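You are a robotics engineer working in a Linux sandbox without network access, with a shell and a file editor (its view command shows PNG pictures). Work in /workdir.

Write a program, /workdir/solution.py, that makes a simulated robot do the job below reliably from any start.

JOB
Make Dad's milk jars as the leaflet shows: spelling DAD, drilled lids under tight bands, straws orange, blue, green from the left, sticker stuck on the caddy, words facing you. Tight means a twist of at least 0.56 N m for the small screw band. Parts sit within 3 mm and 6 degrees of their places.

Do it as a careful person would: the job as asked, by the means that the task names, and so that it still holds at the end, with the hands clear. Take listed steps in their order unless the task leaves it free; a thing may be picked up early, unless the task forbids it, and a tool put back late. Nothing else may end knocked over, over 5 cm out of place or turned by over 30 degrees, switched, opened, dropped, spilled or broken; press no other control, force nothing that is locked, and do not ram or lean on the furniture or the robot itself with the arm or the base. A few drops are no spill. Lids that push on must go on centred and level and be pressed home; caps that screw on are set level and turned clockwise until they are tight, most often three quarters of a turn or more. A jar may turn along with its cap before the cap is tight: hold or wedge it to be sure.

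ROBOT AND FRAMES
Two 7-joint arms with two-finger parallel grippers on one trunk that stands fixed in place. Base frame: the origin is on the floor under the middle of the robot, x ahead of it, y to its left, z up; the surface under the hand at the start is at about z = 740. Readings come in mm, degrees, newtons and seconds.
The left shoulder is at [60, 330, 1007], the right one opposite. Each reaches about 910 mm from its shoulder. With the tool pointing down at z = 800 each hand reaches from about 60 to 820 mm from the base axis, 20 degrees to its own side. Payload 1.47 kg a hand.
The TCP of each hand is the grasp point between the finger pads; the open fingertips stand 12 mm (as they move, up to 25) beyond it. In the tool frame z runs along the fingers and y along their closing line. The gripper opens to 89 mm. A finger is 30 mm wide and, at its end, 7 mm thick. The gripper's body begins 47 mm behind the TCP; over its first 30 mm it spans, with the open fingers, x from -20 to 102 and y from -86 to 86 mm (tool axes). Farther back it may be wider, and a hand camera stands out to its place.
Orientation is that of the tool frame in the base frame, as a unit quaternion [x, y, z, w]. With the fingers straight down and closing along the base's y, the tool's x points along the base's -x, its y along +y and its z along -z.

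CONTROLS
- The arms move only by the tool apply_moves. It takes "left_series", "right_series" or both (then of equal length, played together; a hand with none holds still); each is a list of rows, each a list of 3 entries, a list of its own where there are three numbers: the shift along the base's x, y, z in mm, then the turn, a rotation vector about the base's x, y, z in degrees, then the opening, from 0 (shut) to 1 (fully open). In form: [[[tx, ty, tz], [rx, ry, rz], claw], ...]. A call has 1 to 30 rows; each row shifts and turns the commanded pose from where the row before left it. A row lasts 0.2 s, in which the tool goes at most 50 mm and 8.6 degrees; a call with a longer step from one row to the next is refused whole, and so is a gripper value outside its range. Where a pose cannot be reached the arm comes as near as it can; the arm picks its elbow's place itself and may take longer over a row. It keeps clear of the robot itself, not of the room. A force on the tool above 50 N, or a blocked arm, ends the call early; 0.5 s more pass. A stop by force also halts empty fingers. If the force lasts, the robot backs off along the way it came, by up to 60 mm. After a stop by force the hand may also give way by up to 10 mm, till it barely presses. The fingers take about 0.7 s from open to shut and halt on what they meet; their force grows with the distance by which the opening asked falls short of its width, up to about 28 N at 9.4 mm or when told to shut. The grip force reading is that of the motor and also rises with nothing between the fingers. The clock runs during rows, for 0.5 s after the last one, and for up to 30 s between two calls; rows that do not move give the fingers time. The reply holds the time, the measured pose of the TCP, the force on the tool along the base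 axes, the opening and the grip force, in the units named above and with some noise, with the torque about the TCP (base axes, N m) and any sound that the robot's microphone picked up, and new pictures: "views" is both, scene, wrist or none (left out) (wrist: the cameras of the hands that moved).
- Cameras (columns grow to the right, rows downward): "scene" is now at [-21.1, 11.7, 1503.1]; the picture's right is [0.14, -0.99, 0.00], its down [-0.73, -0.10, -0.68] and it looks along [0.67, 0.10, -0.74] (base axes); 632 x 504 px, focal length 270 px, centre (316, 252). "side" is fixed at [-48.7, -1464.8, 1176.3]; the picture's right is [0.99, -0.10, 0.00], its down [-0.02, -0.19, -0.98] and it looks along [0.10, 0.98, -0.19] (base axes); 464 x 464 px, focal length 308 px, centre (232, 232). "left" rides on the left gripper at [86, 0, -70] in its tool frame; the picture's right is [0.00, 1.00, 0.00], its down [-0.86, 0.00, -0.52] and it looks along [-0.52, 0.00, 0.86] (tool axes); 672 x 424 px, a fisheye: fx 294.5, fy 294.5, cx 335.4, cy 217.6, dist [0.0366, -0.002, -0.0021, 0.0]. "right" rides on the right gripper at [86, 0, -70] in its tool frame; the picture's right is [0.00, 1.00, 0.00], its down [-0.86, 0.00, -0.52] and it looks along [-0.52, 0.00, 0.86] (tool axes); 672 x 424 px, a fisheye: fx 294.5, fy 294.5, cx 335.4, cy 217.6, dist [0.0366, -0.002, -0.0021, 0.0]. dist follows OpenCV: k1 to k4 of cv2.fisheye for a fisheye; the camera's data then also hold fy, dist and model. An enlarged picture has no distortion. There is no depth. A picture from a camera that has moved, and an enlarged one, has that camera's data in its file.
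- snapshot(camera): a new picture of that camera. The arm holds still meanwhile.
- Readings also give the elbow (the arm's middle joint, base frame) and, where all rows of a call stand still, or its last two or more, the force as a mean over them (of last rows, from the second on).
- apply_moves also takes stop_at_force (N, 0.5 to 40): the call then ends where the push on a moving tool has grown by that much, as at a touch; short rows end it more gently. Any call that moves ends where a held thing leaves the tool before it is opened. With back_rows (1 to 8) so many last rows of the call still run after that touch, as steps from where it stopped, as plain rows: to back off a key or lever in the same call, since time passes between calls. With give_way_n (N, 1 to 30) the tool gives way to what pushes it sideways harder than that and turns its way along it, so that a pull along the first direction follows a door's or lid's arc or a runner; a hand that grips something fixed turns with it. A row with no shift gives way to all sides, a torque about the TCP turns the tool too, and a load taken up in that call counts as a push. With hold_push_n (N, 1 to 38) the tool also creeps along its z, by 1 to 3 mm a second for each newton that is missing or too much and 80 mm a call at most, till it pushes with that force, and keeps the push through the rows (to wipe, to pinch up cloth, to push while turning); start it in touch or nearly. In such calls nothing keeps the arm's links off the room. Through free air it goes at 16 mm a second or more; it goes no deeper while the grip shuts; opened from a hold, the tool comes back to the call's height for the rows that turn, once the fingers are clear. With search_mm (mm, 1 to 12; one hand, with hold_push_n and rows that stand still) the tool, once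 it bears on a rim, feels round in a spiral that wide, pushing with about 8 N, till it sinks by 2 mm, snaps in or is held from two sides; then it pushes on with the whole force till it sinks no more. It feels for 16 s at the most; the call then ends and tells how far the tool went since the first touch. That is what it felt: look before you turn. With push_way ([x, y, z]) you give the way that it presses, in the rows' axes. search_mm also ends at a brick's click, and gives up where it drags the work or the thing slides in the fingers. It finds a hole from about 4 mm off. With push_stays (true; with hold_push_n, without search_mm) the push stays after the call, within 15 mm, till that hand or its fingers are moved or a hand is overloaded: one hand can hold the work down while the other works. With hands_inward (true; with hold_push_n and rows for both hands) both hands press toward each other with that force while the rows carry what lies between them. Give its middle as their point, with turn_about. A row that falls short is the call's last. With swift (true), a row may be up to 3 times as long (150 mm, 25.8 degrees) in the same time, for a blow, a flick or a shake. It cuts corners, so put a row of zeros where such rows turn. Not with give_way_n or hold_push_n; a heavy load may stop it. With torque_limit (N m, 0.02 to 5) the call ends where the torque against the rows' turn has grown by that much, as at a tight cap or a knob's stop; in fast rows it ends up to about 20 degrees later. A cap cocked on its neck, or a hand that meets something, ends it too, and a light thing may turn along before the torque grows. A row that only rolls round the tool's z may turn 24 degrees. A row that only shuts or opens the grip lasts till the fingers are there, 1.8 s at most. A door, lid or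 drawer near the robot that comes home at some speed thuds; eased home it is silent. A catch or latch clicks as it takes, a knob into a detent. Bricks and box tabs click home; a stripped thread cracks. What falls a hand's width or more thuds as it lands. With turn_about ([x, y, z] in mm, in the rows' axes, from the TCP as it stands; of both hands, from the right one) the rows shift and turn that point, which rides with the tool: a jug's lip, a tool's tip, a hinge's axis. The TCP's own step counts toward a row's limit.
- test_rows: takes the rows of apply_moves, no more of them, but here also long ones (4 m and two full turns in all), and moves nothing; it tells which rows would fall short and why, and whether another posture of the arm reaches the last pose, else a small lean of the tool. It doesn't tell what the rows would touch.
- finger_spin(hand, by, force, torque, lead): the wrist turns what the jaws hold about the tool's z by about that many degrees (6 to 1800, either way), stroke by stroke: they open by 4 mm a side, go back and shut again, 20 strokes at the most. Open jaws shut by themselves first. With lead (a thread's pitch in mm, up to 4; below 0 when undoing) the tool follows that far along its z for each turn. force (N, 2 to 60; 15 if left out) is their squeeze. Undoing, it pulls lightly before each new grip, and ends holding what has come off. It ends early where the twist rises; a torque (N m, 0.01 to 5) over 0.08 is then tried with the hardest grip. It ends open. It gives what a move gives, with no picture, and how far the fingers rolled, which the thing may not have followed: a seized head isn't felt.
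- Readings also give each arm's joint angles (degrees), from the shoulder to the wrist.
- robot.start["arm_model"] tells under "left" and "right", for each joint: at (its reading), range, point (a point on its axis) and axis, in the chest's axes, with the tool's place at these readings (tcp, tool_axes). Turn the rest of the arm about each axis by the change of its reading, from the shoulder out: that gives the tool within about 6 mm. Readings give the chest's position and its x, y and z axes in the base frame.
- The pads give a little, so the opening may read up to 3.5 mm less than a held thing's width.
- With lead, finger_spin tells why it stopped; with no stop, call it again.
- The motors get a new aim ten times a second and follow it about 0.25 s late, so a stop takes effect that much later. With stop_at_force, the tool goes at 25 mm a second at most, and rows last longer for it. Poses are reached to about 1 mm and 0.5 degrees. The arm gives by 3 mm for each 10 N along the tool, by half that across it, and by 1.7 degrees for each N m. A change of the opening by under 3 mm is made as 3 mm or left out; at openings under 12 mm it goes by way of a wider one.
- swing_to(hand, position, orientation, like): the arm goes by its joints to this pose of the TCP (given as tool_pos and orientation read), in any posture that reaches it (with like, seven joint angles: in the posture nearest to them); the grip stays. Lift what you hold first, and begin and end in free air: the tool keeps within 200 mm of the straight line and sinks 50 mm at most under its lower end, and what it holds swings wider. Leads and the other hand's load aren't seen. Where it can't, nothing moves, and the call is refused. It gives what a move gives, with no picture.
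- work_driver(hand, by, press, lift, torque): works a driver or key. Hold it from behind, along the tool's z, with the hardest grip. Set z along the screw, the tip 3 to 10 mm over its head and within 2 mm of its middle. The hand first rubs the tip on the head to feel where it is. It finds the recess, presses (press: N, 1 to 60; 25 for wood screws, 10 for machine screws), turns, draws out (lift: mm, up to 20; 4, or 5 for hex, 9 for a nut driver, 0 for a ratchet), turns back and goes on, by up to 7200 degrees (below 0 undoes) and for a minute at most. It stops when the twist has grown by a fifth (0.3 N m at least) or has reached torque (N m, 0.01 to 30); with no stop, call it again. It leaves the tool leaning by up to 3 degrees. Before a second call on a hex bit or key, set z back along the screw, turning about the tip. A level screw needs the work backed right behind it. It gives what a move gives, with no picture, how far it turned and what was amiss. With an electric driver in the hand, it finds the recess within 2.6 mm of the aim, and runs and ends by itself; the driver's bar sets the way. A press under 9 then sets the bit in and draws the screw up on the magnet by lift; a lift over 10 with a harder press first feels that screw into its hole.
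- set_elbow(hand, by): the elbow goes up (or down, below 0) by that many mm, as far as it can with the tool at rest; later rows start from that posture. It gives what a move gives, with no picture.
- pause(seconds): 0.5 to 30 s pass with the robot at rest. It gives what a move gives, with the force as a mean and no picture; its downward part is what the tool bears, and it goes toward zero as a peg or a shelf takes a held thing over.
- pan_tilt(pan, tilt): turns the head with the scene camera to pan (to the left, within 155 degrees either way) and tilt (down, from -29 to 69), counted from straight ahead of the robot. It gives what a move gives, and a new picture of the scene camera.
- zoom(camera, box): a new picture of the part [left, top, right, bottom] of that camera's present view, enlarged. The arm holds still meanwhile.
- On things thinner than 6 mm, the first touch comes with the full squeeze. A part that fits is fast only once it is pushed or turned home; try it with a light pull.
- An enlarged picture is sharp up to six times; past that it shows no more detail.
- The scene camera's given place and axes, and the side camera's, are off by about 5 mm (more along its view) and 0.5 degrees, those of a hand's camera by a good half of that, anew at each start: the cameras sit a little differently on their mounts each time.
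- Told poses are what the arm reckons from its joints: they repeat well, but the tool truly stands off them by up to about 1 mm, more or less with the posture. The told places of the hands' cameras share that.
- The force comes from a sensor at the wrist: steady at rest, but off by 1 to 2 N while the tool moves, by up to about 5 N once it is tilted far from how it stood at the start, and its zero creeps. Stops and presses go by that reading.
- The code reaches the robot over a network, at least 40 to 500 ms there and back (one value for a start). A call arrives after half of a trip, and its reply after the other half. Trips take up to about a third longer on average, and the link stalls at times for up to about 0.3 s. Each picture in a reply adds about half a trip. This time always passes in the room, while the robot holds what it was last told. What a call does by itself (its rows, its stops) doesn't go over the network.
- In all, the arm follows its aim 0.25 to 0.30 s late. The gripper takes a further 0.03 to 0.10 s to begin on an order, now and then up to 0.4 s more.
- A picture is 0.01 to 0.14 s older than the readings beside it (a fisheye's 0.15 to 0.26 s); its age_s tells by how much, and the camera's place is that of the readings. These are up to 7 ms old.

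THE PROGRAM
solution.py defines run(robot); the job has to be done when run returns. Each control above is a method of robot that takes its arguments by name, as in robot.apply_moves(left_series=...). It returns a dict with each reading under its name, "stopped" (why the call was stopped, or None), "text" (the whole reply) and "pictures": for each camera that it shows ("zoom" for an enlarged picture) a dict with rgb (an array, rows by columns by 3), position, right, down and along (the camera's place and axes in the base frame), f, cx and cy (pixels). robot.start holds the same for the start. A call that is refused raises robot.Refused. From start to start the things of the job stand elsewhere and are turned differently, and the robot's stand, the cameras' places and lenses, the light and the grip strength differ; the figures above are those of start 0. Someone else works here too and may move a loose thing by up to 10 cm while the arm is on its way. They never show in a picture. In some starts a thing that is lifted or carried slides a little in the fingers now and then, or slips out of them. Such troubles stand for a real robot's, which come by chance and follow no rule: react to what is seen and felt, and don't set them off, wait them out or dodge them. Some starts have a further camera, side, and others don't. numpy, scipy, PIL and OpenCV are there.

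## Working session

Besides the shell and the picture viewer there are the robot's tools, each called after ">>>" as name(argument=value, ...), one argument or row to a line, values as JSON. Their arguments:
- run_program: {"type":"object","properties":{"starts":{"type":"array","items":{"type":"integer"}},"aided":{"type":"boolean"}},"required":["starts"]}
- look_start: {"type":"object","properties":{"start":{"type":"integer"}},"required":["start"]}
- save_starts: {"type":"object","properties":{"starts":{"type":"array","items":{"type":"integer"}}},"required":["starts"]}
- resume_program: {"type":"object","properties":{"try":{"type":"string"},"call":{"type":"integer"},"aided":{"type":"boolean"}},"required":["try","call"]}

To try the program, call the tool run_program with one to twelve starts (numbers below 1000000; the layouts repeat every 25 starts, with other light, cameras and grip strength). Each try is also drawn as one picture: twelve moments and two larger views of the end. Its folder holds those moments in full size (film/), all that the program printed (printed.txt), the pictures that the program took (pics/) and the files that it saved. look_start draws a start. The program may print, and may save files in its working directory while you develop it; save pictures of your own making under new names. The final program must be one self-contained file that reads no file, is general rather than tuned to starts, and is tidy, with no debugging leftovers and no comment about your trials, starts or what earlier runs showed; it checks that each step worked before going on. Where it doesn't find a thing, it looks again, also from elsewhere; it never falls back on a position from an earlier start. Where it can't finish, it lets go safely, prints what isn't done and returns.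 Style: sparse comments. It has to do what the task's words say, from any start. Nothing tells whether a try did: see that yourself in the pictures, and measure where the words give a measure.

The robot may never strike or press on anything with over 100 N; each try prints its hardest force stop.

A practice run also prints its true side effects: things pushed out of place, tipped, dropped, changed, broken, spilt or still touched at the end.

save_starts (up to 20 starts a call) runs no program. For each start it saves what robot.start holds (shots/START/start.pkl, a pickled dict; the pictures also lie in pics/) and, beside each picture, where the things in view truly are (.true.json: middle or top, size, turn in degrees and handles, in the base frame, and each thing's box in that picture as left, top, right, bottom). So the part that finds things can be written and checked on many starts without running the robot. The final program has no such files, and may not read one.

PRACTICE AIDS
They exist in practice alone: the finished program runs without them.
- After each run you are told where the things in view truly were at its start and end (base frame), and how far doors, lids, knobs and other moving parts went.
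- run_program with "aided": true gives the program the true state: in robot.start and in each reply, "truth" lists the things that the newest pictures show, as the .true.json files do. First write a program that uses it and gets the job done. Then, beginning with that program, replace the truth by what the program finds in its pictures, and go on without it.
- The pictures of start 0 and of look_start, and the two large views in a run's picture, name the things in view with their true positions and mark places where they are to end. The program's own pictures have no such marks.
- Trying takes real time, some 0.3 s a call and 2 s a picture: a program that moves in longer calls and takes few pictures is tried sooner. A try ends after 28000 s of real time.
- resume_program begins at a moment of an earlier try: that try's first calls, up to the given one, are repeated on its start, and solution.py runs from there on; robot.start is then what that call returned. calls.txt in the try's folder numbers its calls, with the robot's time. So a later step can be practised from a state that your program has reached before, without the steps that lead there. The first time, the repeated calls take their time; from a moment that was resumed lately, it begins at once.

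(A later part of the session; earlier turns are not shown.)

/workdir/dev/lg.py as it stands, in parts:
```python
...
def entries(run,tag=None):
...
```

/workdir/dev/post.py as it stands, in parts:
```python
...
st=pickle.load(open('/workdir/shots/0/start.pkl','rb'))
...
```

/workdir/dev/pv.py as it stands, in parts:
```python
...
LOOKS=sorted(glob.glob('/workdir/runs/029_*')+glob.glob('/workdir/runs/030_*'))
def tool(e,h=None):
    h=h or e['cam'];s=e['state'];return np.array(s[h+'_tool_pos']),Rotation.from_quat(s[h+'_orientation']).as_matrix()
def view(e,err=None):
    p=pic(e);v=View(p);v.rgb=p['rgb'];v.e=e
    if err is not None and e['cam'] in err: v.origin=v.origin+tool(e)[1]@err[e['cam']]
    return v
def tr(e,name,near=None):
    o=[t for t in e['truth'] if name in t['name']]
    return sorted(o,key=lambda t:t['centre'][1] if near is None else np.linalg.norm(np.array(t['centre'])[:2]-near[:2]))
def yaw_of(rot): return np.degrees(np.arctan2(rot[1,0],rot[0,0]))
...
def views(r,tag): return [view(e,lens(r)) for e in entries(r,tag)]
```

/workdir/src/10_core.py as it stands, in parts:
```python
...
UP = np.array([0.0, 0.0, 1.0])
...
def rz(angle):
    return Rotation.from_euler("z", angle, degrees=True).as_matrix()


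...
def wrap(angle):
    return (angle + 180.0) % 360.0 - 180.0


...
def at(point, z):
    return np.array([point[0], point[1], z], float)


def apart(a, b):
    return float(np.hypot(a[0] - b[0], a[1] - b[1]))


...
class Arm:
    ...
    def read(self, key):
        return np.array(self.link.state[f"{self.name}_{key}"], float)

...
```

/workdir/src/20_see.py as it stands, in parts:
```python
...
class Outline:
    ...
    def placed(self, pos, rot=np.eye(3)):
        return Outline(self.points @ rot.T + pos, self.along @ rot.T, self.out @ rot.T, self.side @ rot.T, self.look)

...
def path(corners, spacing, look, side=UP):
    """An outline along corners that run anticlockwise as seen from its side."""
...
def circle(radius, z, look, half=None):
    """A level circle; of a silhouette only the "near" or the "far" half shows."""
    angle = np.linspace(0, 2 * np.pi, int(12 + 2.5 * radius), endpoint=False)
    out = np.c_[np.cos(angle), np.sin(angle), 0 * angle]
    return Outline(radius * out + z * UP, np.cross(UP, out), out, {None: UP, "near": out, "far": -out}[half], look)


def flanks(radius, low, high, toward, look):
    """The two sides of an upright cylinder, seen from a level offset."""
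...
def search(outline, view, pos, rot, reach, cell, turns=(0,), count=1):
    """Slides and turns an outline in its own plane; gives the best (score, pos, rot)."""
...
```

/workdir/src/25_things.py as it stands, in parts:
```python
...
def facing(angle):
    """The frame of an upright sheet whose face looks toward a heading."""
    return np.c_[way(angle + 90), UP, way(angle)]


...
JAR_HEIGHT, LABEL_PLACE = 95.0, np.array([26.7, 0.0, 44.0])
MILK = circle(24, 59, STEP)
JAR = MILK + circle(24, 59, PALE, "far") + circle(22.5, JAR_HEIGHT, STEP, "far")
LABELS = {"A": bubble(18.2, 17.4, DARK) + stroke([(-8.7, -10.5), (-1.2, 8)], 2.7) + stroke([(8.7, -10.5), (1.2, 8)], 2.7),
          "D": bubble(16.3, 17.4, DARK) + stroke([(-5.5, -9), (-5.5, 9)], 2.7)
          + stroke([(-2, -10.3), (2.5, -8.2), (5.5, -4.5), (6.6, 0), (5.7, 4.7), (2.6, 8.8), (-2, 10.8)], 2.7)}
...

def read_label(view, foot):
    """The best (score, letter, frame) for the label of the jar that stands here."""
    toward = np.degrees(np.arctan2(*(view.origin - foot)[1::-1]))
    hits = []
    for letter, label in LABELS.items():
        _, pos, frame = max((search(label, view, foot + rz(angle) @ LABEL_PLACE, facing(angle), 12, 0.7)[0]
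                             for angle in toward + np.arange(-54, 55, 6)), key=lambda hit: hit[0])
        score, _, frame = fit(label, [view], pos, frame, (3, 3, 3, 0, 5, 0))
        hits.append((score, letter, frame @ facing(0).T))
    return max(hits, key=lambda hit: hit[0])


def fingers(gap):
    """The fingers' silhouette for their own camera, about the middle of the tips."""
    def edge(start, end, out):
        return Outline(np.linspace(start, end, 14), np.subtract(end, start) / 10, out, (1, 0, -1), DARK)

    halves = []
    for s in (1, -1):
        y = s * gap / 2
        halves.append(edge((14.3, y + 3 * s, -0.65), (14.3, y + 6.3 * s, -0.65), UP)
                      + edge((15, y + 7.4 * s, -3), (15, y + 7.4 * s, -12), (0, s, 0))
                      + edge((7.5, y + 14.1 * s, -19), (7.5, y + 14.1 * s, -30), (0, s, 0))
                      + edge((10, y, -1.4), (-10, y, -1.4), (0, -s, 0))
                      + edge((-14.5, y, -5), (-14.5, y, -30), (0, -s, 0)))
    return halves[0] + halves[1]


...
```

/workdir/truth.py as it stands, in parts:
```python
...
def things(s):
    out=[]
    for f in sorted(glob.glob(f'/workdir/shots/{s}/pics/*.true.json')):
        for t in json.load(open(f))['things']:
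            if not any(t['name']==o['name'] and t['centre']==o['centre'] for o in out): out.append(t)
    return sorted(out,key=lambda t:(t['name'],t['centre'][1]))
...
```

```bash
cd /workdir && cat > dev/t5.py <<'E'
exec(open('/workdir/dev/pv.py').read())
import time
I=np.eye(3)
def rank(hits,T,tol=32):
    return ' '.join(('%.2f'%s)+('*%d'%min(apart(p,t['centre']) for t in T) if min(apart(p,t['centre']) for t in T)<tol else '(%d,%d)'%tuple(p[:2])) for s,p,*_ in hits)
C=[('mason',lambda v,m:circle(24,59,PALE,'far')+circle(22.5,95,PALE,'far')+flanks(24.5,12,60,v.origin-m,PALE)+circle(24,7,PALE,'near'),746,(0,),2.),
   ('mason',lambda v,m:circle(24,59,PALE,'far')+circle(24,59,STEP,'far')+circle(22.5,95,PALE,'far')+flanks(24.5,12,60,v.origin-m,PALE)+circle(24,7,PALE,'near'),746,(0,),1.5),]
for name,O,z,turns,cell in C:
  t0=time.time()
  for r in LOOKS:
    V=[view(e) for e in entries(r,'survey')];M=[np.array([630,y,0.]) for y in(330,0,-330)]
    TR={}
    for v in V:
        for t in v.e['truth']: TR[(t['name'],tuple(t['centre']))]=t
    def TT(n): return [t for t in TR.values() if n in t['name']]
    hits=[]
    for v,m in zip(V,M):
        for dx in(-200,-100,0,100,200):
            for dy in(-165,-55,55,165):
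                c=at(m,z+50)+[dx,dy,0];hits+=search(O(v,c).placed(-50*UP),v,c,I,56,cell,list(turns),2)
    hits.sort(key=lambda h:-h[0]);H=[]
    for h in hits:
        if all(apart(h[1],k[1])>50 for k in H):H.append(h)
    print(r[-3:],name,rank(H[:5],TT(name)))
  print((time.time()-t0)/14)
E
time python3 dev/t5.py
```

```text
104 mason 0.67*15 0.65*14 0.59*17 0.39(804,371) 0.38(864,-297)
112 mason 0.65*10 0.65*10 0.58*7 0.44(582,-333) 0.41(868,-421)
102 mason 0.70*4 0.68*3 0.63*2 0.43(856,-331) 0.39(526,-85)
105 mason 0.75*8 0.74*8 0.66*10 0.51(568,-111) 0.44(858,-333)
107 mason 0.70*8 0.69*6 0.65*8 0.41(868,-349) 0.39(524,-111)
111 mason 0.71*4 0.70*5 0.61*7 0.46(596,139) 0.40(792,359)
113 mason 0.75*10 0.66*7 0.66*10 0.42(782,365) 0.38(856,-309)
114 mason 0.70*23 0.67*28 0.64*24 0.43(838,-333) 0.36(570,-251)
115 mason 0.66*6 0.56*6 0.53(586,421) 0.43(512,-91) 0.41(782,355)
118 mason 0.70*12 0.69*13 0.68*12 0.42(870,-335) 0.40(808,345)
119 mason 0.74*14 0.72*11 0.64*12 0.38(850,-415) 0.38(644,-457)
120 mason 0.75*12 0.72*15 0.56*14 0.40(536,159) 0.39(848,-269)
122 mason 0.70*5 0.61*5 0.59*7 0.40(794,359) 0.37(660,-181)
124 mason 0.74*4 0.71*4 0.68*5 0.40(792,361) 0.39(858,-329)
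1.0393948554992676
104 mason 0.67*15 0.63*15 0.60*18 0.41(864,-297) 0.40(616,-332)
112 mason 0.66*11 0.63*8 0.57*8 0.45(869,-419) 0.43(619,-353)
102 mason 0.69*3 0.68*3 0.59*2 0.44(855,-329) 0.40(606,-163)
105 mason 0.74*7 0.71*7 0.65*9 0.46(792,353) 0.44(857,-332)
107 mason 0.69*8 0.68*7 0.62*8 0.42(869,-349) 0.41(864,-190)
111 mason 0.70*4 0.70*6 0.57*6 0.49(594,138) 0.40(792,359)
113 mason 0.73*7 0.69*8 0.64*9 0.43(780,364) 0.41(606,-358)
114 mason 0.70*23 0.68*25 0.61*24 0.44(836,-332) 0.39(598,-352)
115 mason 0.66*5 0.55*4 0.52(587,421) 0.41(782,352) 0.40(497,-91)
118 mason 0.69*12 0.68*13 0.67*12 0.43(867,-332) 0.41(621,-350)
119 mason 0.73*14 0.69*10 0.63*10 0.42(603,-337) 0.41(595,-424)
120 mason 0.71*12 0.70*14 0.53*12 0.41(533,157) 0.40(869,-276)
122 mason 0.69*5 0.62*3 0.57*5 0.41(792,358) 0.41(612,-340)
124 mason 0.72*4 0.72*4 0.64*4 0.43(609,-175) 0.43(789,359)
3.0026145492281233
real	0m57.142s
user	0m55.387s
sys	0m0.671s
```

```bash
cd /workdir && cat > dev/t6.py <<'E'
exec(open('/workdir/dev/pv.py').read())
import time
I=np.eye(3);rng=np.random.default_rng(0)
for r in LOOKS[int(sys.argv[1])::2]:
    for tag in('jar0','jar1','jar2'):
        for v in views(r,tag):
            t=tr(v.e,'mason',tool(v.e)[0])[0];J=at(t['centre'],t['foot_top_z'][0]);n=t['yaw']-90
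            g=at(J+rng.normal(0,12,3),746+59);t0=time.time()
            H=search(JAR.placed(-59*UP),v,g,I,50,.8,count=2);s,p,_=fit(JAR,[v],H[0][1]-59*UP,I,(5,5,4,0,0,0),1.5)
            s2,l,R=read_label(v,p);rel=wrap(np.degrees(np.arctan2(*(v.origin-J)[1::-1]))-n)
            print(r[-3:],tag,'%.2f/%.2f fit %.2f'%(H[0][0],H[1][0],s),(p-J).round(1),'rel %4d'%rel,l,'%.2f'%s2,'%.1f'%wrap(yaw_of(R)-n),'%.1fs'%(time.time()-t0))
E
export OMP_NUM_THREADS=1; python3 dev/t6.py 0 > /tmp/a & python3 dev/t6.py 1 > /tmp/b; wait; cat /tmp/a /tmp/b
```

```text
104 jar0 0.73/0.37 fit 0.70 [-2.6  2.3  2.4] rel  -35 A 0.61 4.6 0.7s
104 jar1 0.61/0.27 fit 0.64 [-2.9  1.8  2.5] rel  -28 D 0.60 5.4 0.8s
104 jar2 0.58/0.23 fit 0.63 [-2.3  2.   2.4] rel    0 D 0.78 0.1 0.8s
104 jar2 0.56/0.25 fit 0.63 [1.6 2.8 2.4] rel  -84 D 0.28 -36.7 0.8s
104 jar2 0.54/0.25 fit 0.61 [ 2.1 -1.5  2.6] rel -178 D 0.19 146.0 0.8s
104 jar2 0.63/0.23 fit 0.64 [-1.9 -1.6  2.6] rel   92 A 0.19 38.3 0.8s
102 jar0 0.56/0.22 fit 0.33 [-3.1 -1.6  2.7] rel  -27 A 0.63 2.3 0.8s
102 jar1 0.55/0.31 fit 0.64 [-1.   1.8  1.6] rel  -40 D 0.62 4.8 0.8s
102 jar2 0.53/0.27 fit 0.63 [-0.9  1.5  0.5] rel  -50 D 0.65 3.3 0.8s
102 jar2 0.63/0.34 fit 0.63 [1.4 1.3 2.3] rel -146 A 0.15 -114.2 0.8s
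102 jar2 0.58/0.29 fit 0.64 [ 1.3 -0.1  2. ] rel  129 D 0.21 72.6 0.7s
102 jar2 0.64/0.25 fit 0.65 [-0.2 -0.7  1.9] rel   43 D 0.78 -0.0 0.8s
107 jar0 0.57/0.34 fit 0.63 [-1.9  2.7  2.6] rel  -30 A 0.58 5.3 0.8s
107 jar1 0.52/0.29 fit 0.62 [-2.1  2.8  2.8] rel  -25 D 0.58 7.1 0.8s
107 jar2 0.53/0.24 fit 0.60 [-2.   3.4  2.6] rel  102 A 0.26 49.8 0.8s
107 jar2 0.65/0.26 fit 0.67 [1.1 2.8 2.8] rel   14 D 0.79 0.4 0.8s
107 jar2 0.59/0.28 fit 0.68 [ 0.9 -0.6  2.8] rel  -79 D 0.24 -23.0 0.7s
107 jar2 0.52/0.22 fit 0.60 [-2.1  0.1  2.4] rel -161 D 0.24 169.3 0.7s
115 jar0 0.59/0.30 fit 0.58 [-3.2  0.3  1.4] rel  -30 A 0.80 0.2 0.8s
115 jar1 0.49/0.29 fit 0.60 [-2.8  0.1  1.5] rel  -34 D 0.72 0.9 0.9s
115 jar2 0.59/0.32 fit 0.65 [-2.3  1.4  1.3] rel   79 D 0.24 24.8 0.8s
115 jar2 0.65/0.31 fit 0.66 [1.8 1.3 1.8] rel  -14 D 0.80 -0.2 0.8s
115 jar2 0.56/0.27 fit 0.68 [ 1.7 -2.6  1.7] rel -104 A 0.23 -50.6 0.8s
115 jar2 0.50/0.29 fit 0.59 [-1.5 -2.7  1.7] rel  168 D 0.25 109.3 0.8s
119 jar0 0.58/0.29 fit 0.71 [-1.9  1.1  1.2] rel  -34 A 0.61 3.9 0.8s
119 jar1 0.61/0.31 fit 0.67 [-0.8  1.3  1.9] rel  -26 D 0.79 -0.0 0.7s
119 jar2 0.59/0.25 fit 0.67 [-0.4  2.5  1.7] rel  -46 D 0.65 3.2 0.8s
119 jar2 0.65/0.30 fit 0.70 [2.2 1.9 1.9] rel -134 D 0.18 -140.7 0.7s
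119 jar2 0.56/0.26 fit 0.68 [ 1.9 -0.2  1.8] rel  132 D 0.19 118.9 0.7s
119 jar2 0.57/0.27 fit 0.67 [-0.5  0.4  1.2] rel   38 D 0.77 -0.8 0.8s
112 jar0 0.68/0.34 fit 0.63 [-0.7  1.1  2. ] rel  -26 A 0.57 5.3 0.8s
112 jar1 0.60/0.30 fit 0.59 [-1.1  1.5  2.5] rel  -29 D 0.55 6.8 0.8s
112 jar2 0.53/0.24 fit 0.55 [-0.6  1.4  1.9] rel -136 D 0.12 -152.8 0.7s
112 jar2 0.59/0.30 fit 0.60 [2.2 2.6 2.9] rel  133 D 0.12 139.9 0.8s
112 jar2 0.59/0.33 fit 0.68 [ 2.8 -0.7  2.8] rel   39 D 0.70 -0.5 0.7s
112 jar2 0.55/0.23 fit 0.56 [ 0.2 -1.   1.9] rel  -46 D 0.63 2.6 0.8s
105 jar0 0.55/0.27 fit 0.67 [-3.2  0.4  1.6] rel  -27 A 0.80 0.2 0.7s
105 jar1 0.57/0.28 fit 0.69 [-2.3  0.4  1.1] rel  -27 D 0.75 1.4 0.8s
105 jar2 0.57/0.26 fit 0.65 [-2.4  0.8  1.3] rel  140 D 0.22 103.8 0.8s
105 jar2 0.57/0.29 fit 0.68 [1.1 1.5 1.4] rel   55 D 0.75 -0.3 0.7s
105 jar2 0.64/0.26 fit 0.71 [ 2.  -2.1  1.6] rel  -44 D 0.73 1.1 0.7s
105 jar2 0.66/0.29 fit 0.69 [-1.6 -2.4  1. ] rel -128 A 0.18 -81.9 0.7s
111 jar0 0.59/0.33 fit 0.65 [-3.   1.6  2. ] rel  -32 A 0.60 5.0 0.8s
111 jar1 0.51/0.26 fit 0.63 [-2.8  0.6  1.9] rel  -32 D 0.61 5.6 0.8s
111 jar2 0.49/0.22 fit 0.60 [-2.   0.9  2.6] rel -135 A 0.19 175.0 0.7s
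111 jar2 0.62/0.18 fit 0.66 [2.  2.1 2.8] rel  131 A 0.18 77.2 0.8s
111 jar2 0.60/0.24 fit 0.70 [ 2.5 -2.   2.5] rel   50 D 0.62 -3.9 0.8s
111 jar2 0.62/0.22 fit 0.69 [-1.6 -2.7  2.3] rel  -41 D 0.70 1.1 0.8s
114 jar0 0.59/0.31 fit 0.59 [-1.3  1.2  3.1] rel  -26 A 0.60 6.3 0.7s
114 jar1 0.50/0.30 fit 0.61 [-1.6  0.8  2.9] rel  -23 D 0.68 1.8 0.7s
114 jar2 0.54/0.25 fit 0.63 [-0.9  2.8  2.6] rel -100 D 0.26 -45.6 0.8s
114 jar2 0.66/0.25 fit 0.60 [2.7 2.3 3.3] rel  170 D 0.19 -141.4 0.7s
114 jar2 0.58/0.26 fit 0.68 [ 3.  -1.8  3.9] rel   85 A 0.20 31.2 0.8s
114 jar2 0.61/0.25 fit 0.63 [-1.1 -1.1  3. ] rel   -6 D 0.79 0.2 0.7s
118 jar0 0.53/0.32 fit 0.59 [-2.4  1.7  2.3] rel  -35 A 0.57 4.1 0.8s
118 jar1 0.57/0.24 fit 0.61 [-2.5  1.   2.2] rel  -27 D 0.64 0.9 0.8s
118 jar2 0.55/0.22 fit 0.60 [-1.7  1.   1.8] rel  -49 D 0.60 2.9 0.7s
118 jar2 0.67/0.30 fit 0.62 [1.1 1.3 3.2] rel -134 D 0.14 -128.3 0.7s
118 jar2 0.53/0.26 fit 0.60 [-0.5 -2.   2.2] rel  135 A 0.15 133.9 0.8s
118 jar2 0.53/0.33 fit 0.46 [22.  31.  -4.7] rel   50 A 0.20 33.7 0.7s
120 jar0 0.60/0.32 fit 0.65 [-2.7  0.9  2. ] rel  -30 A 0.57 5.0 0.7s
120 jar1 0.63/0.28 fit 0.66 [-2.   0.5  2. ] rel  -27 D 0.57 6.5 0.7s
120 jar2 0.65/0.25 fit 0.65 [-2.1  1.   2. ] rel  -43 D 0.59 4.5 0.7s
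120 jar2 0.53/0.24 fit 0.61 [2.2 1.7 2.6] rel -141 D 0.16 -116.2 0.8s
120 jar2 0.57/0.27 fit 0.62 [ 2.4 -2.4  2.5] rel  136 D 0.15 119.4 0.7s
120 jar2 0.63/0.29 fit 0.68 [-1.6 -2.8  1.8] rel   46 D 0.58 -5.2 0.7s
```

```bash
cd /workdir && python3 - <<'E'
s=open('/workdir/src/25_things.py').read()
s=s.replace('''MILK = circle(24, 59, STEP)
JAR = MILK + circle(24, 59, PALE, "far") + circle(22.5, JAR_HEIGHT, STEP, "far")''','''MILK_TOP = 59.0
MILK = circle(24.4, MILK_TOP, STEP)
JAR = (MILK + circle(24.4, MILK_TOP, PALE, "far") + circle(22.5, JAR_HEIGHT, STEP, "far")
       + circle(22.5, JAR_HEIGHT, PALE, "far"))''')
a=s.index('def read_label');b=s.index('def fingers')
s=s[:a]+'''def read_label(view, foot):
    """The best (score, letter, frame) for the label of the jar that stands here."""
    toward = np.degrees(np.arctan2(*(view.origin - foot)[1::-1]))
    hits = []
    for letter, label in LABELS.items():
        tries = [search(label, view, foot + rz(angle) @ LABEL_PLACE, facing(angle), 6, 0.6)[0]
                 for angle in toward + np.arange(-57, 58, 3)]
        for _, pos, frame in sorted(tries, key=lambda hit: -hit[0])[:4]:
            score, _, frame = fit(label, [view], pos, frame, (2, 2, 2, 0, 3, 0))
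            hits.append((score, letter, frame @ facing(0).T))
    return max(hits, key=lambda hit: hit[0])


'''+s[b:]
open('/workdir/src/25_things.py','w').write(s)
E
export OMP_NUM_THREADS=1; python3 dev/t6.py 0 > /tmp/a & python3 dev/t6.py 1 > /tmp/b; wait; cat /tmp/a /tmp/b | awk '{print}' | sed 's/  */ /g'
```

```text
104 jar0 0.74/0.36 fit 0.71 [-2.1 1.9 1.7] rel -35 A 0.70 0.1 1.2s
104 jar1 0.66/0.27 fit 0.67 [-2.5 1.5 1.8] rel -28 D 0.68 0.9 1.2s
104 jar2 0.55/0.22 fit 0.64 [-2. 1.8 1.8] rel 0 D 0.78 0.1 1.3s
104 jar2 0.51/0.23 fit 0.42 [ 1.2 0.5 -3.7] rel -84 D 0.23 -40.0 1.3s
104 jar2 0.47/0.22 fit 0.64 [ 1.4 -1.1 1.7] rel -178 D 0.19 135.6 1.2s
104 jar2 0.62/0.20 fit 0.70 [-1.4 -1. 1.8] rel 92 A 0.20 151.4 1.3s
102 jar0 0.60/0.23 fit 0.32 [-2.2 -1.3 1.9] rel -27 A 0.72 0.8 1.3s
102 jar1 0.49/0.27 fit 0.67 [-0.5 1.4 0.8] rel -40 D 0.74 0.9 1.3s
102 jar2 0.50/0.23 fit 0.65 [-0.4 1. -0.3] rel -50 D 0.68 1.3 1.3s
102 jar2 0.61/0.28 fit 0.69 [0.7 0.7 1. ] rel -146 D 0.17 171.3 1.3s
102 jar2 0.56/0.26 fit 0.71 [0.8 0.4 1.1] rel 129 D 0.17 84.6 1.3s
102 jar2 0.70/0.23 fit 0.71 [ 0.1 -0.3 1.2] rel 43 D 0.79 0.2 1.3s
107 jar0 0.52/0.32 fit 0.67 [-1.4 2.3 1.8] rel -30 A 0.59 4.4 1.3s
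107 jar1 0.49/0.27 fit 0.30 [-4.8 7. 0. ] rel -25 D 0.40 8.8 1.2s
107 jar2 0.49/0.22 fit 0.66 [-1.4 2.9 1.7] rel 102 D 0.26 50.9 1.1s
107 jar2 0.59/0.21 fit 0.71 [0.4 2.1 1.7] rel 14 D 0.79 0.7 1.1s
107 jar2 0.54/0.25 fit 0.74 [ 0.2 -0.1 1.8] rel -79 D 0.28 -21.8 1.2s
107 jar2 0.58/0.21 fit 0.35 [ 1.8 -0.1 2.4] rel -161 D 0.22 -111.2 1.3s
115 jar0 0.55/0.25 fit 0.58 [-2.6 0.1 0.7] rel -30 A 0.79 0.2 1.3s
115 jar1 0.47/0.26 fit 0.61 [-2.3 -0.2 0.8] rel -34 D 0.75 0.5 1.2s
115 jar2 0.51/0.35 fit 0.63 [-1.8 0.9 0.4] rel 79 D 0.23 30.6 1.3s
115 jar2 0.67/0.26 fit 0.69 [1.2 0.6 0.8] rel -14 D 0.80 -0.4 1.3s
115 jar2 0.48/0.23 fit 0.70 [ 1.3 -2. 1. ] rel -104 A 0.21 -52.9 1.2s
115 jar2 0.49/0.26 fit 0.25 [ 9.8 -0.4 -2.1] rel 168 A 0.21 128.0 1.2s
119 jar0 0.53/0.30 fit 0.71 [-1.4 0.6 0.4] rel -34 A 0.77 -0.4 1.2s
119 jar1 0.52/0.28 fit 0.68 [-0.2 1. 1.1] rel -26 D 0.78 -0.1 1.2s
119 jar2 0.54/0.22 fit 0.67 [0. 1.9 0.8] rel -46 D 0.71 0.4 1.2s
119 jar2 0.68/0.27 fit 0.68 [1.5 1.2 0.8] rel -134 D 0.19 -121.8 1.2s
119 jar2 0.54/0.23 fit 0.47 [-0.3 3.3 -3.6] rel 132 D 0.21 84.1 1.1s
119 jar2 0.55/0.23 fit 0.36 [-4.7 2.9 2.4] rel 38 A 0.31 11.1 1.1s
112 jar0 0.72/0.29 fit 0.69 [-0.2 0.8 1.2] rel -26 A 0.67 -0.5 1.3s
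112 jar1 0.64/0.25 fit 0.63 [-0.4 1.2 1.6] rel -29 D 0.65 0.2 1.2s
112 jar2 0.47/0.23 fit 0.57 [-0.1 1.3 1.2] rel -136 D 0.14 167.0 1.2s
112 jar2 0.55/0.24 fit 0.67 [1.4 1.8 1.6] rel 133 D 0.14 154.1 1.3s
112 jar2 0.51/0.28 fit 0.72 [2.1 0.1 1.8] rel 39 D 0.71 -0.2 1.2s
112 jar2 0.59/0.20 fit 0.62 [ 0.5 -0.5 1.3] rel -46 D 0.67 1.2 1.2s
105 jar0 0.58/0.26 fit 0.37 [-5.4 -2.9 1.3] rel -27 A 0.76 0.3 1.2s
105 jar1 0.51/0.26 fit 0.72 [-1.9 0. 0.4] rel -27 D 0.79 0.6 1.3s
105 jar2 0.53/0.22 fit 0.68 [-1.9 0.2 0.4] rel 140 D 0.22 102.6 1.3s
105 jar2 0.55/0.26 fit 0.70 [0.5 0.9 0.3] rel 55 D 0.78 0.1 1.3s
105 jar2 0.63/0.22 fit 0.77 [ 1.3 -1.5 0.6] rel -44 D 0.76 0.5 1.3s
105 jar2 0.68/0.25 fit 0.74 [-1.3 -2. 0.4] rel -128 D 0.18 -75.1 1.2s
111 jar0 0.57/0.28 fit 0.67 [-2.4 1.1 1.2] rel -32 A 0.62 3.2 1.3s
111 jar1 0.45/0.25 fit 0.65 [-2.3 0.2 1.2] rel -32 D 0.70 1.0 1.3s
111 jar2 0.41/0.18 fit 0.64 [-1.3 0.2 1.4] rel -135 A 0.19 175.1 1.3s
111 jar2 0.51/0.16 fit 0.31 [7.4 2.5 6.8] rel 131 A 0.22 79.4 1.3s
111 jar2 0.50/0.20 fit 0.76 [ 1.8 -1.4 1.3] rel 50 D 0.72 0.1 1.2s
111 jar2 0.57/0.19 fit 0.38 [-3.9 -7.5 7.3] rel -41 D 0.60 3.5 1.2s
114 jar0 0.50/0.28 fit 0.62 [-0.7 0.7 2.3] rel -26 A 0.77 0.7 1.2s
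114 jar1 0.51/0.28 fit 0.33 [-3.3 4.4 1.4] rel -23 D 0.63 3.3 1.2s
114 jar2 0.50/0.25 fit 0.67 [-0.3 2.2 1.6] rel -100 D 0.24 -152.7 1.3s
114 jar2 0.59/0.20 fit 0.66 [1.9 1.6 2.1] rel 170 D 0.21 -141.3 1.3s
114 jar2 0.55/0.23 fit 0.75 [ 2.2 -1.2 2.6] rel 85 D 0.26 30.7 1.3s
114 jar2 0.56/0.25 fit 0.74 [-0.6 -0.8 2.4] rel -6 D 0.79 0.3 1.3s
118 jar0 0.48/0.28 fit 0.62 [-1.7 1.3 1.3] rel -35 A 0.71 -0.8 1.4s
118 jar1 0.50/0.23 fit 0.63 [-2. 0.8 1.4] rel -27 D 0.68 0.0 1.3s
118 jar2 0.49/0.21 fit 0.63 [-1.4 0.7 1.1] rel -49 D 0.62 0.1 1.3s
118 jar2 0.71/0.27 fit 0.67 [0.3 0.4 1.8] rel -134 A 0.18 -147.4 1.3s
118 jar2 0.52/0.23 fit 0.67 [-0.9 -1.4 1.3] rel 135 D 0.16 115.2 1.4s
118 jar2 0.53/0.29 fit 0.34 [-7.5 1.5 1.3] rel 50 A 0.28 7.7 1.2s
120 jar0 0.54/0.27 fit 0.68 [-2.4 0.5 1.5] rel -30 A 0.70 -0.0 1.2s
120 jar1 0.62/0.25 fit 0.70 [-1.7 0.3 1.5] rel -27 D 0.66 0.3 1.2s
120 jar2 0.67/0.23 fit 0.69 [-1.7 0.5 1.2] rel -43 D 0.60 3.9 1.3s
120 jar2 0.46/0.20 fit 0.32 [ 4.7 -1.1 0.8] rel -141 D 0.17 178.5 1.2s
120 jar2 0.51/0.23 fit 0.68 [ 1.5 -1.8 1.3] rel 136 D 0.16 121.0 1.2s
120 jar2 0.60/0.24 fit 0.72 [-1.3 -2.4 1.2] rel 46 D 0.59 -0.3 1.2s
```

```bash
cd /workdir && cat truth.py | head -20; python3 - <<'E'
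import sys;sys.path.insert(0,'/workdir')
from truth import things
import numpy as np
for s in range(25):
    T=things(s)
    if isinstance(T,dict): T=[t for v in T.values() for t in (v if isinstance(v,list) else [v])]
    c=[t for t in T if 'caddy' in t['name']][0];a=np.radians(c['yaw']-90);g=np.array(c['centre'][:2])+34*np.array([np.cos(a),np.sin(a)])
    J=sorted([t for t in T if 'mason' in t['name']],key=lambda t:t['centre'][1]);st=[t for t in T if 'sticker' in t['name']][0]
    print(s,c['centre'][:2],c['yaw'],'reach',round(min(np.hypot(g[0]-60,g[1]-y) for y in(330,-330))),'jar3',J[2]['centre'],J[2]['yaw'],'d',round(np.linalg.norm(np.subtract(J[2]['centre'],J[1]['centre']))),'st',st['centre'][:2],[ (t['name'],t['centre'],t['size']) for t in T if 'mat' in t['name'] or ('leaflet' in t['name'] and s<2)])
E
cat dev/post.py | head -30
```

```text
import json,glob,pickle
def things(s):
    out=[]
    for f in sorted(glob.glob(f'/workdir/shots/{s}/pics/*.true.json')):
        for t in json.load(open(f))['things']:
            if not any(t['name']==o['name'] and t['centre']==o['centre'] for o in out): out.append(t)
    return sorted(out,key=lambda t:(t['name'],t['centre'][1]))
if __name__=='__main__':
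  for s in range(25):
    st=pickle.load(open(f'shots/{s}/start.pkl','rb'))
    print('==',s,st['left_tool_pos'],st['right_tool_pos'],st['head pan, tilt'],st['chest position'],list(st['pictures']),st['pictures']['scene']['f'],st['pictures']['left']['f'])
    last=None
    for t in things(s):
        if t['name']!=last: print('\n  ' if last else '  ',t['name'],t['size'],t['foot_top_z'],end=': ')
        last=t['name']
        print([int(x) for x in t['centre'][:2]],int(t['yaw']),end=' ')
    print()
0 [604.0, 34.0] -88.0 reach 590 jar3 [551.0, 434.0, 793.0] 120.0 d 119 st [568.0, -252.0] []
1 [609.0, -6.0] 13.0 reach 628 jar3 [550.0, 382.0, 793.0] 22.0 d 92 st [570.0, -260.0] []
2 [538.0, 27.0] -147.0 reach 535 jar3 [607.0, 412.0, 793.0] -85.0 d 88 st [558.0, -246.0] []
3 [576.0, 13.0] 32.0 reach 620 jar3 [599.0, 414.0, 793.0] -88.0 d 93 st [570.0, -260.0] []
4 [674.0, 55.0] -11.0 reach 681 jar3 [563.0, 406.0, 793.0] -134.0 d 95 st [570.0, -260.0] []
5 [620.0, -1.0] 14.0 reach 641 jar3 [587.0, 395.0, 793.0] 86.0 d 108 st [555.0, -262.0] []
6 [609.0, -78.0] -85.0 reach 572 jar3 [577.0, 322.0, 793.0] 111.0 d 104 st [563.0, -361.0] []
7 [528.0, 10.0] 29.0 reach 575 jar3 [547.0, 407.0, 793.0] 123.0 d 107 st [570.0, -260.0] []
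8 [614.0, 29.0] 169.0 reach 621 jar3 [588.0, 405.0, 793.0] -86.0 d 94 st [566.0, -262.0] []
9 [603.0, 11.0] -6.0 reach 621 jar3 [592.0, 445.0, 793.0] 9.0 d 115 st [563.0, -270.0] []
10 [579.0, 67.0] 25.0 reach 609 jar3 [584.0, 454.0, 793.0] 79.0 d 92 st [570.0, -210.0] []
11 [559.0, 34.0] -169.0 reach 558 jar3 [572.0, 497.0, 787.0] -1.0 d 179 st [571.0, -254.0] []
12 [633.0, -71.0] -138.0 reach 619 jar3 [569.0, 292.0, 793.0] 3.0 d 77 st [565.0, -368.0] []
13 [670.0, 10.0] 178.0 reach 675 jar3 [556.0, 415.0, 793.0] 5.0 d 116 st [564.0, -274.0] []
14 [606.0, 5.0] -93.0 reach 606 jar3 [550.0, 432.0, 793.0] -40.0 d 115 st [570.0, -261.0] []
15 [600.0, 5.0] 6.0 reach 621 jar3 [556.0, 396.0, 793.0] 145.0 d 90 st [555.0, -260.0] []
16 [635.0, 38.0] -7.0 reach 657 jar3 [548.0, 404.0, 793.0] 137.0 d 96 st [570.0, -260.0] []
17 [617.0, 49.0] 178.0 reach 610 jar3 [545.0, 418.0, 793.0] 103.0 d 107 st [570.0, -260.0] []
18 [545.0, 3.0] 88.0 reach 614 jar3 [597.0, 402.0, 793.0] -89.0 d 93 st [570.0, -260.0] []
19 [603.0, -77.0] -95.0 reach 570 jar3 [603.0, 308.0, 793.0] -89.0 d 93 st [565.0, -351.0] []
20 [549.0, 56.0] 24.0 reach 588 jar3 [594.0, 442.0, 793.0] -92.0 d 94 st [570.0, -210.0] []
21 [535.0, 43.0] -169.0 reach 533 jar3 [589.0, 407.0, 793.0] -89.0 d 93 st [570.0, -261.0] []
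22 [658.0, 38.0] 162.0 reach 662 jar3 [586.0, 432.0, 793.0] -124.0 d 112 st [570.0, -260.0] []
23 [585.0, 19.0] -112.0 reach 577 jar3 [605.0, 413.0, 793.0] -90.0 d 94 st [562.0, -272.0] []
24 [649.0, 14.0] 175.0 reach 656 jar3 [548.0, 441.0, 793.0] -62.0 d 121 st [556.0, -251.0] []
import sys;sys.path.insert(0,'/workdir/dev')
exec(open('/workdir/src/10_core.py').read())
import kin,pickle
np.set_printoptions(precision=0,suppress=True,linewidth=200)
st=pickle.load(open('/workdir/shots/0/start.pkl','rb'))
K={h:kin.Kin(st['arm_model'][h]) for h in('left','right')}
def sols(h,p,R,n=150):
    k=K[h];rng=np.random.default_rng(0);out=[]
    for i in range(n):
        q0=rng.uniform(k.lim[:,0],k.lim[:,1])*.8;q0[3]=2.3
        q,e=k.ik(np.array(p,float),R,q0,50)
        if e<1e-3:
            P=k.fk(q)[2];m=np.degrees(np.minimum(q-k.lim[:,0],k.lim[:,1]-q)).min()
            out.append((np.degrees(q),P[3],P[4],m))
    return out
if __name__=='__main__':
  for p,sy in(([535,-260,797],0),([525,-250,797],-6),([535,-368,797],0),([361,-5,793],0)):
    print(p,sy)
    S=sols('right',p,leaning(sy,68,-90));last={}
    for q,el,w,m in sorted(S,key=lambda s:(s[0][5]>0,s[1][1])):
        key=(q[5]>0,round(el[1]/50),round(el[0]/100))
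        if el[2]>1000 and m>5 and q[1]>-5 and key not in last: last[key]=1;print('  q',q,'elbow',el,'wrist',w,'margin %d'%m)
```

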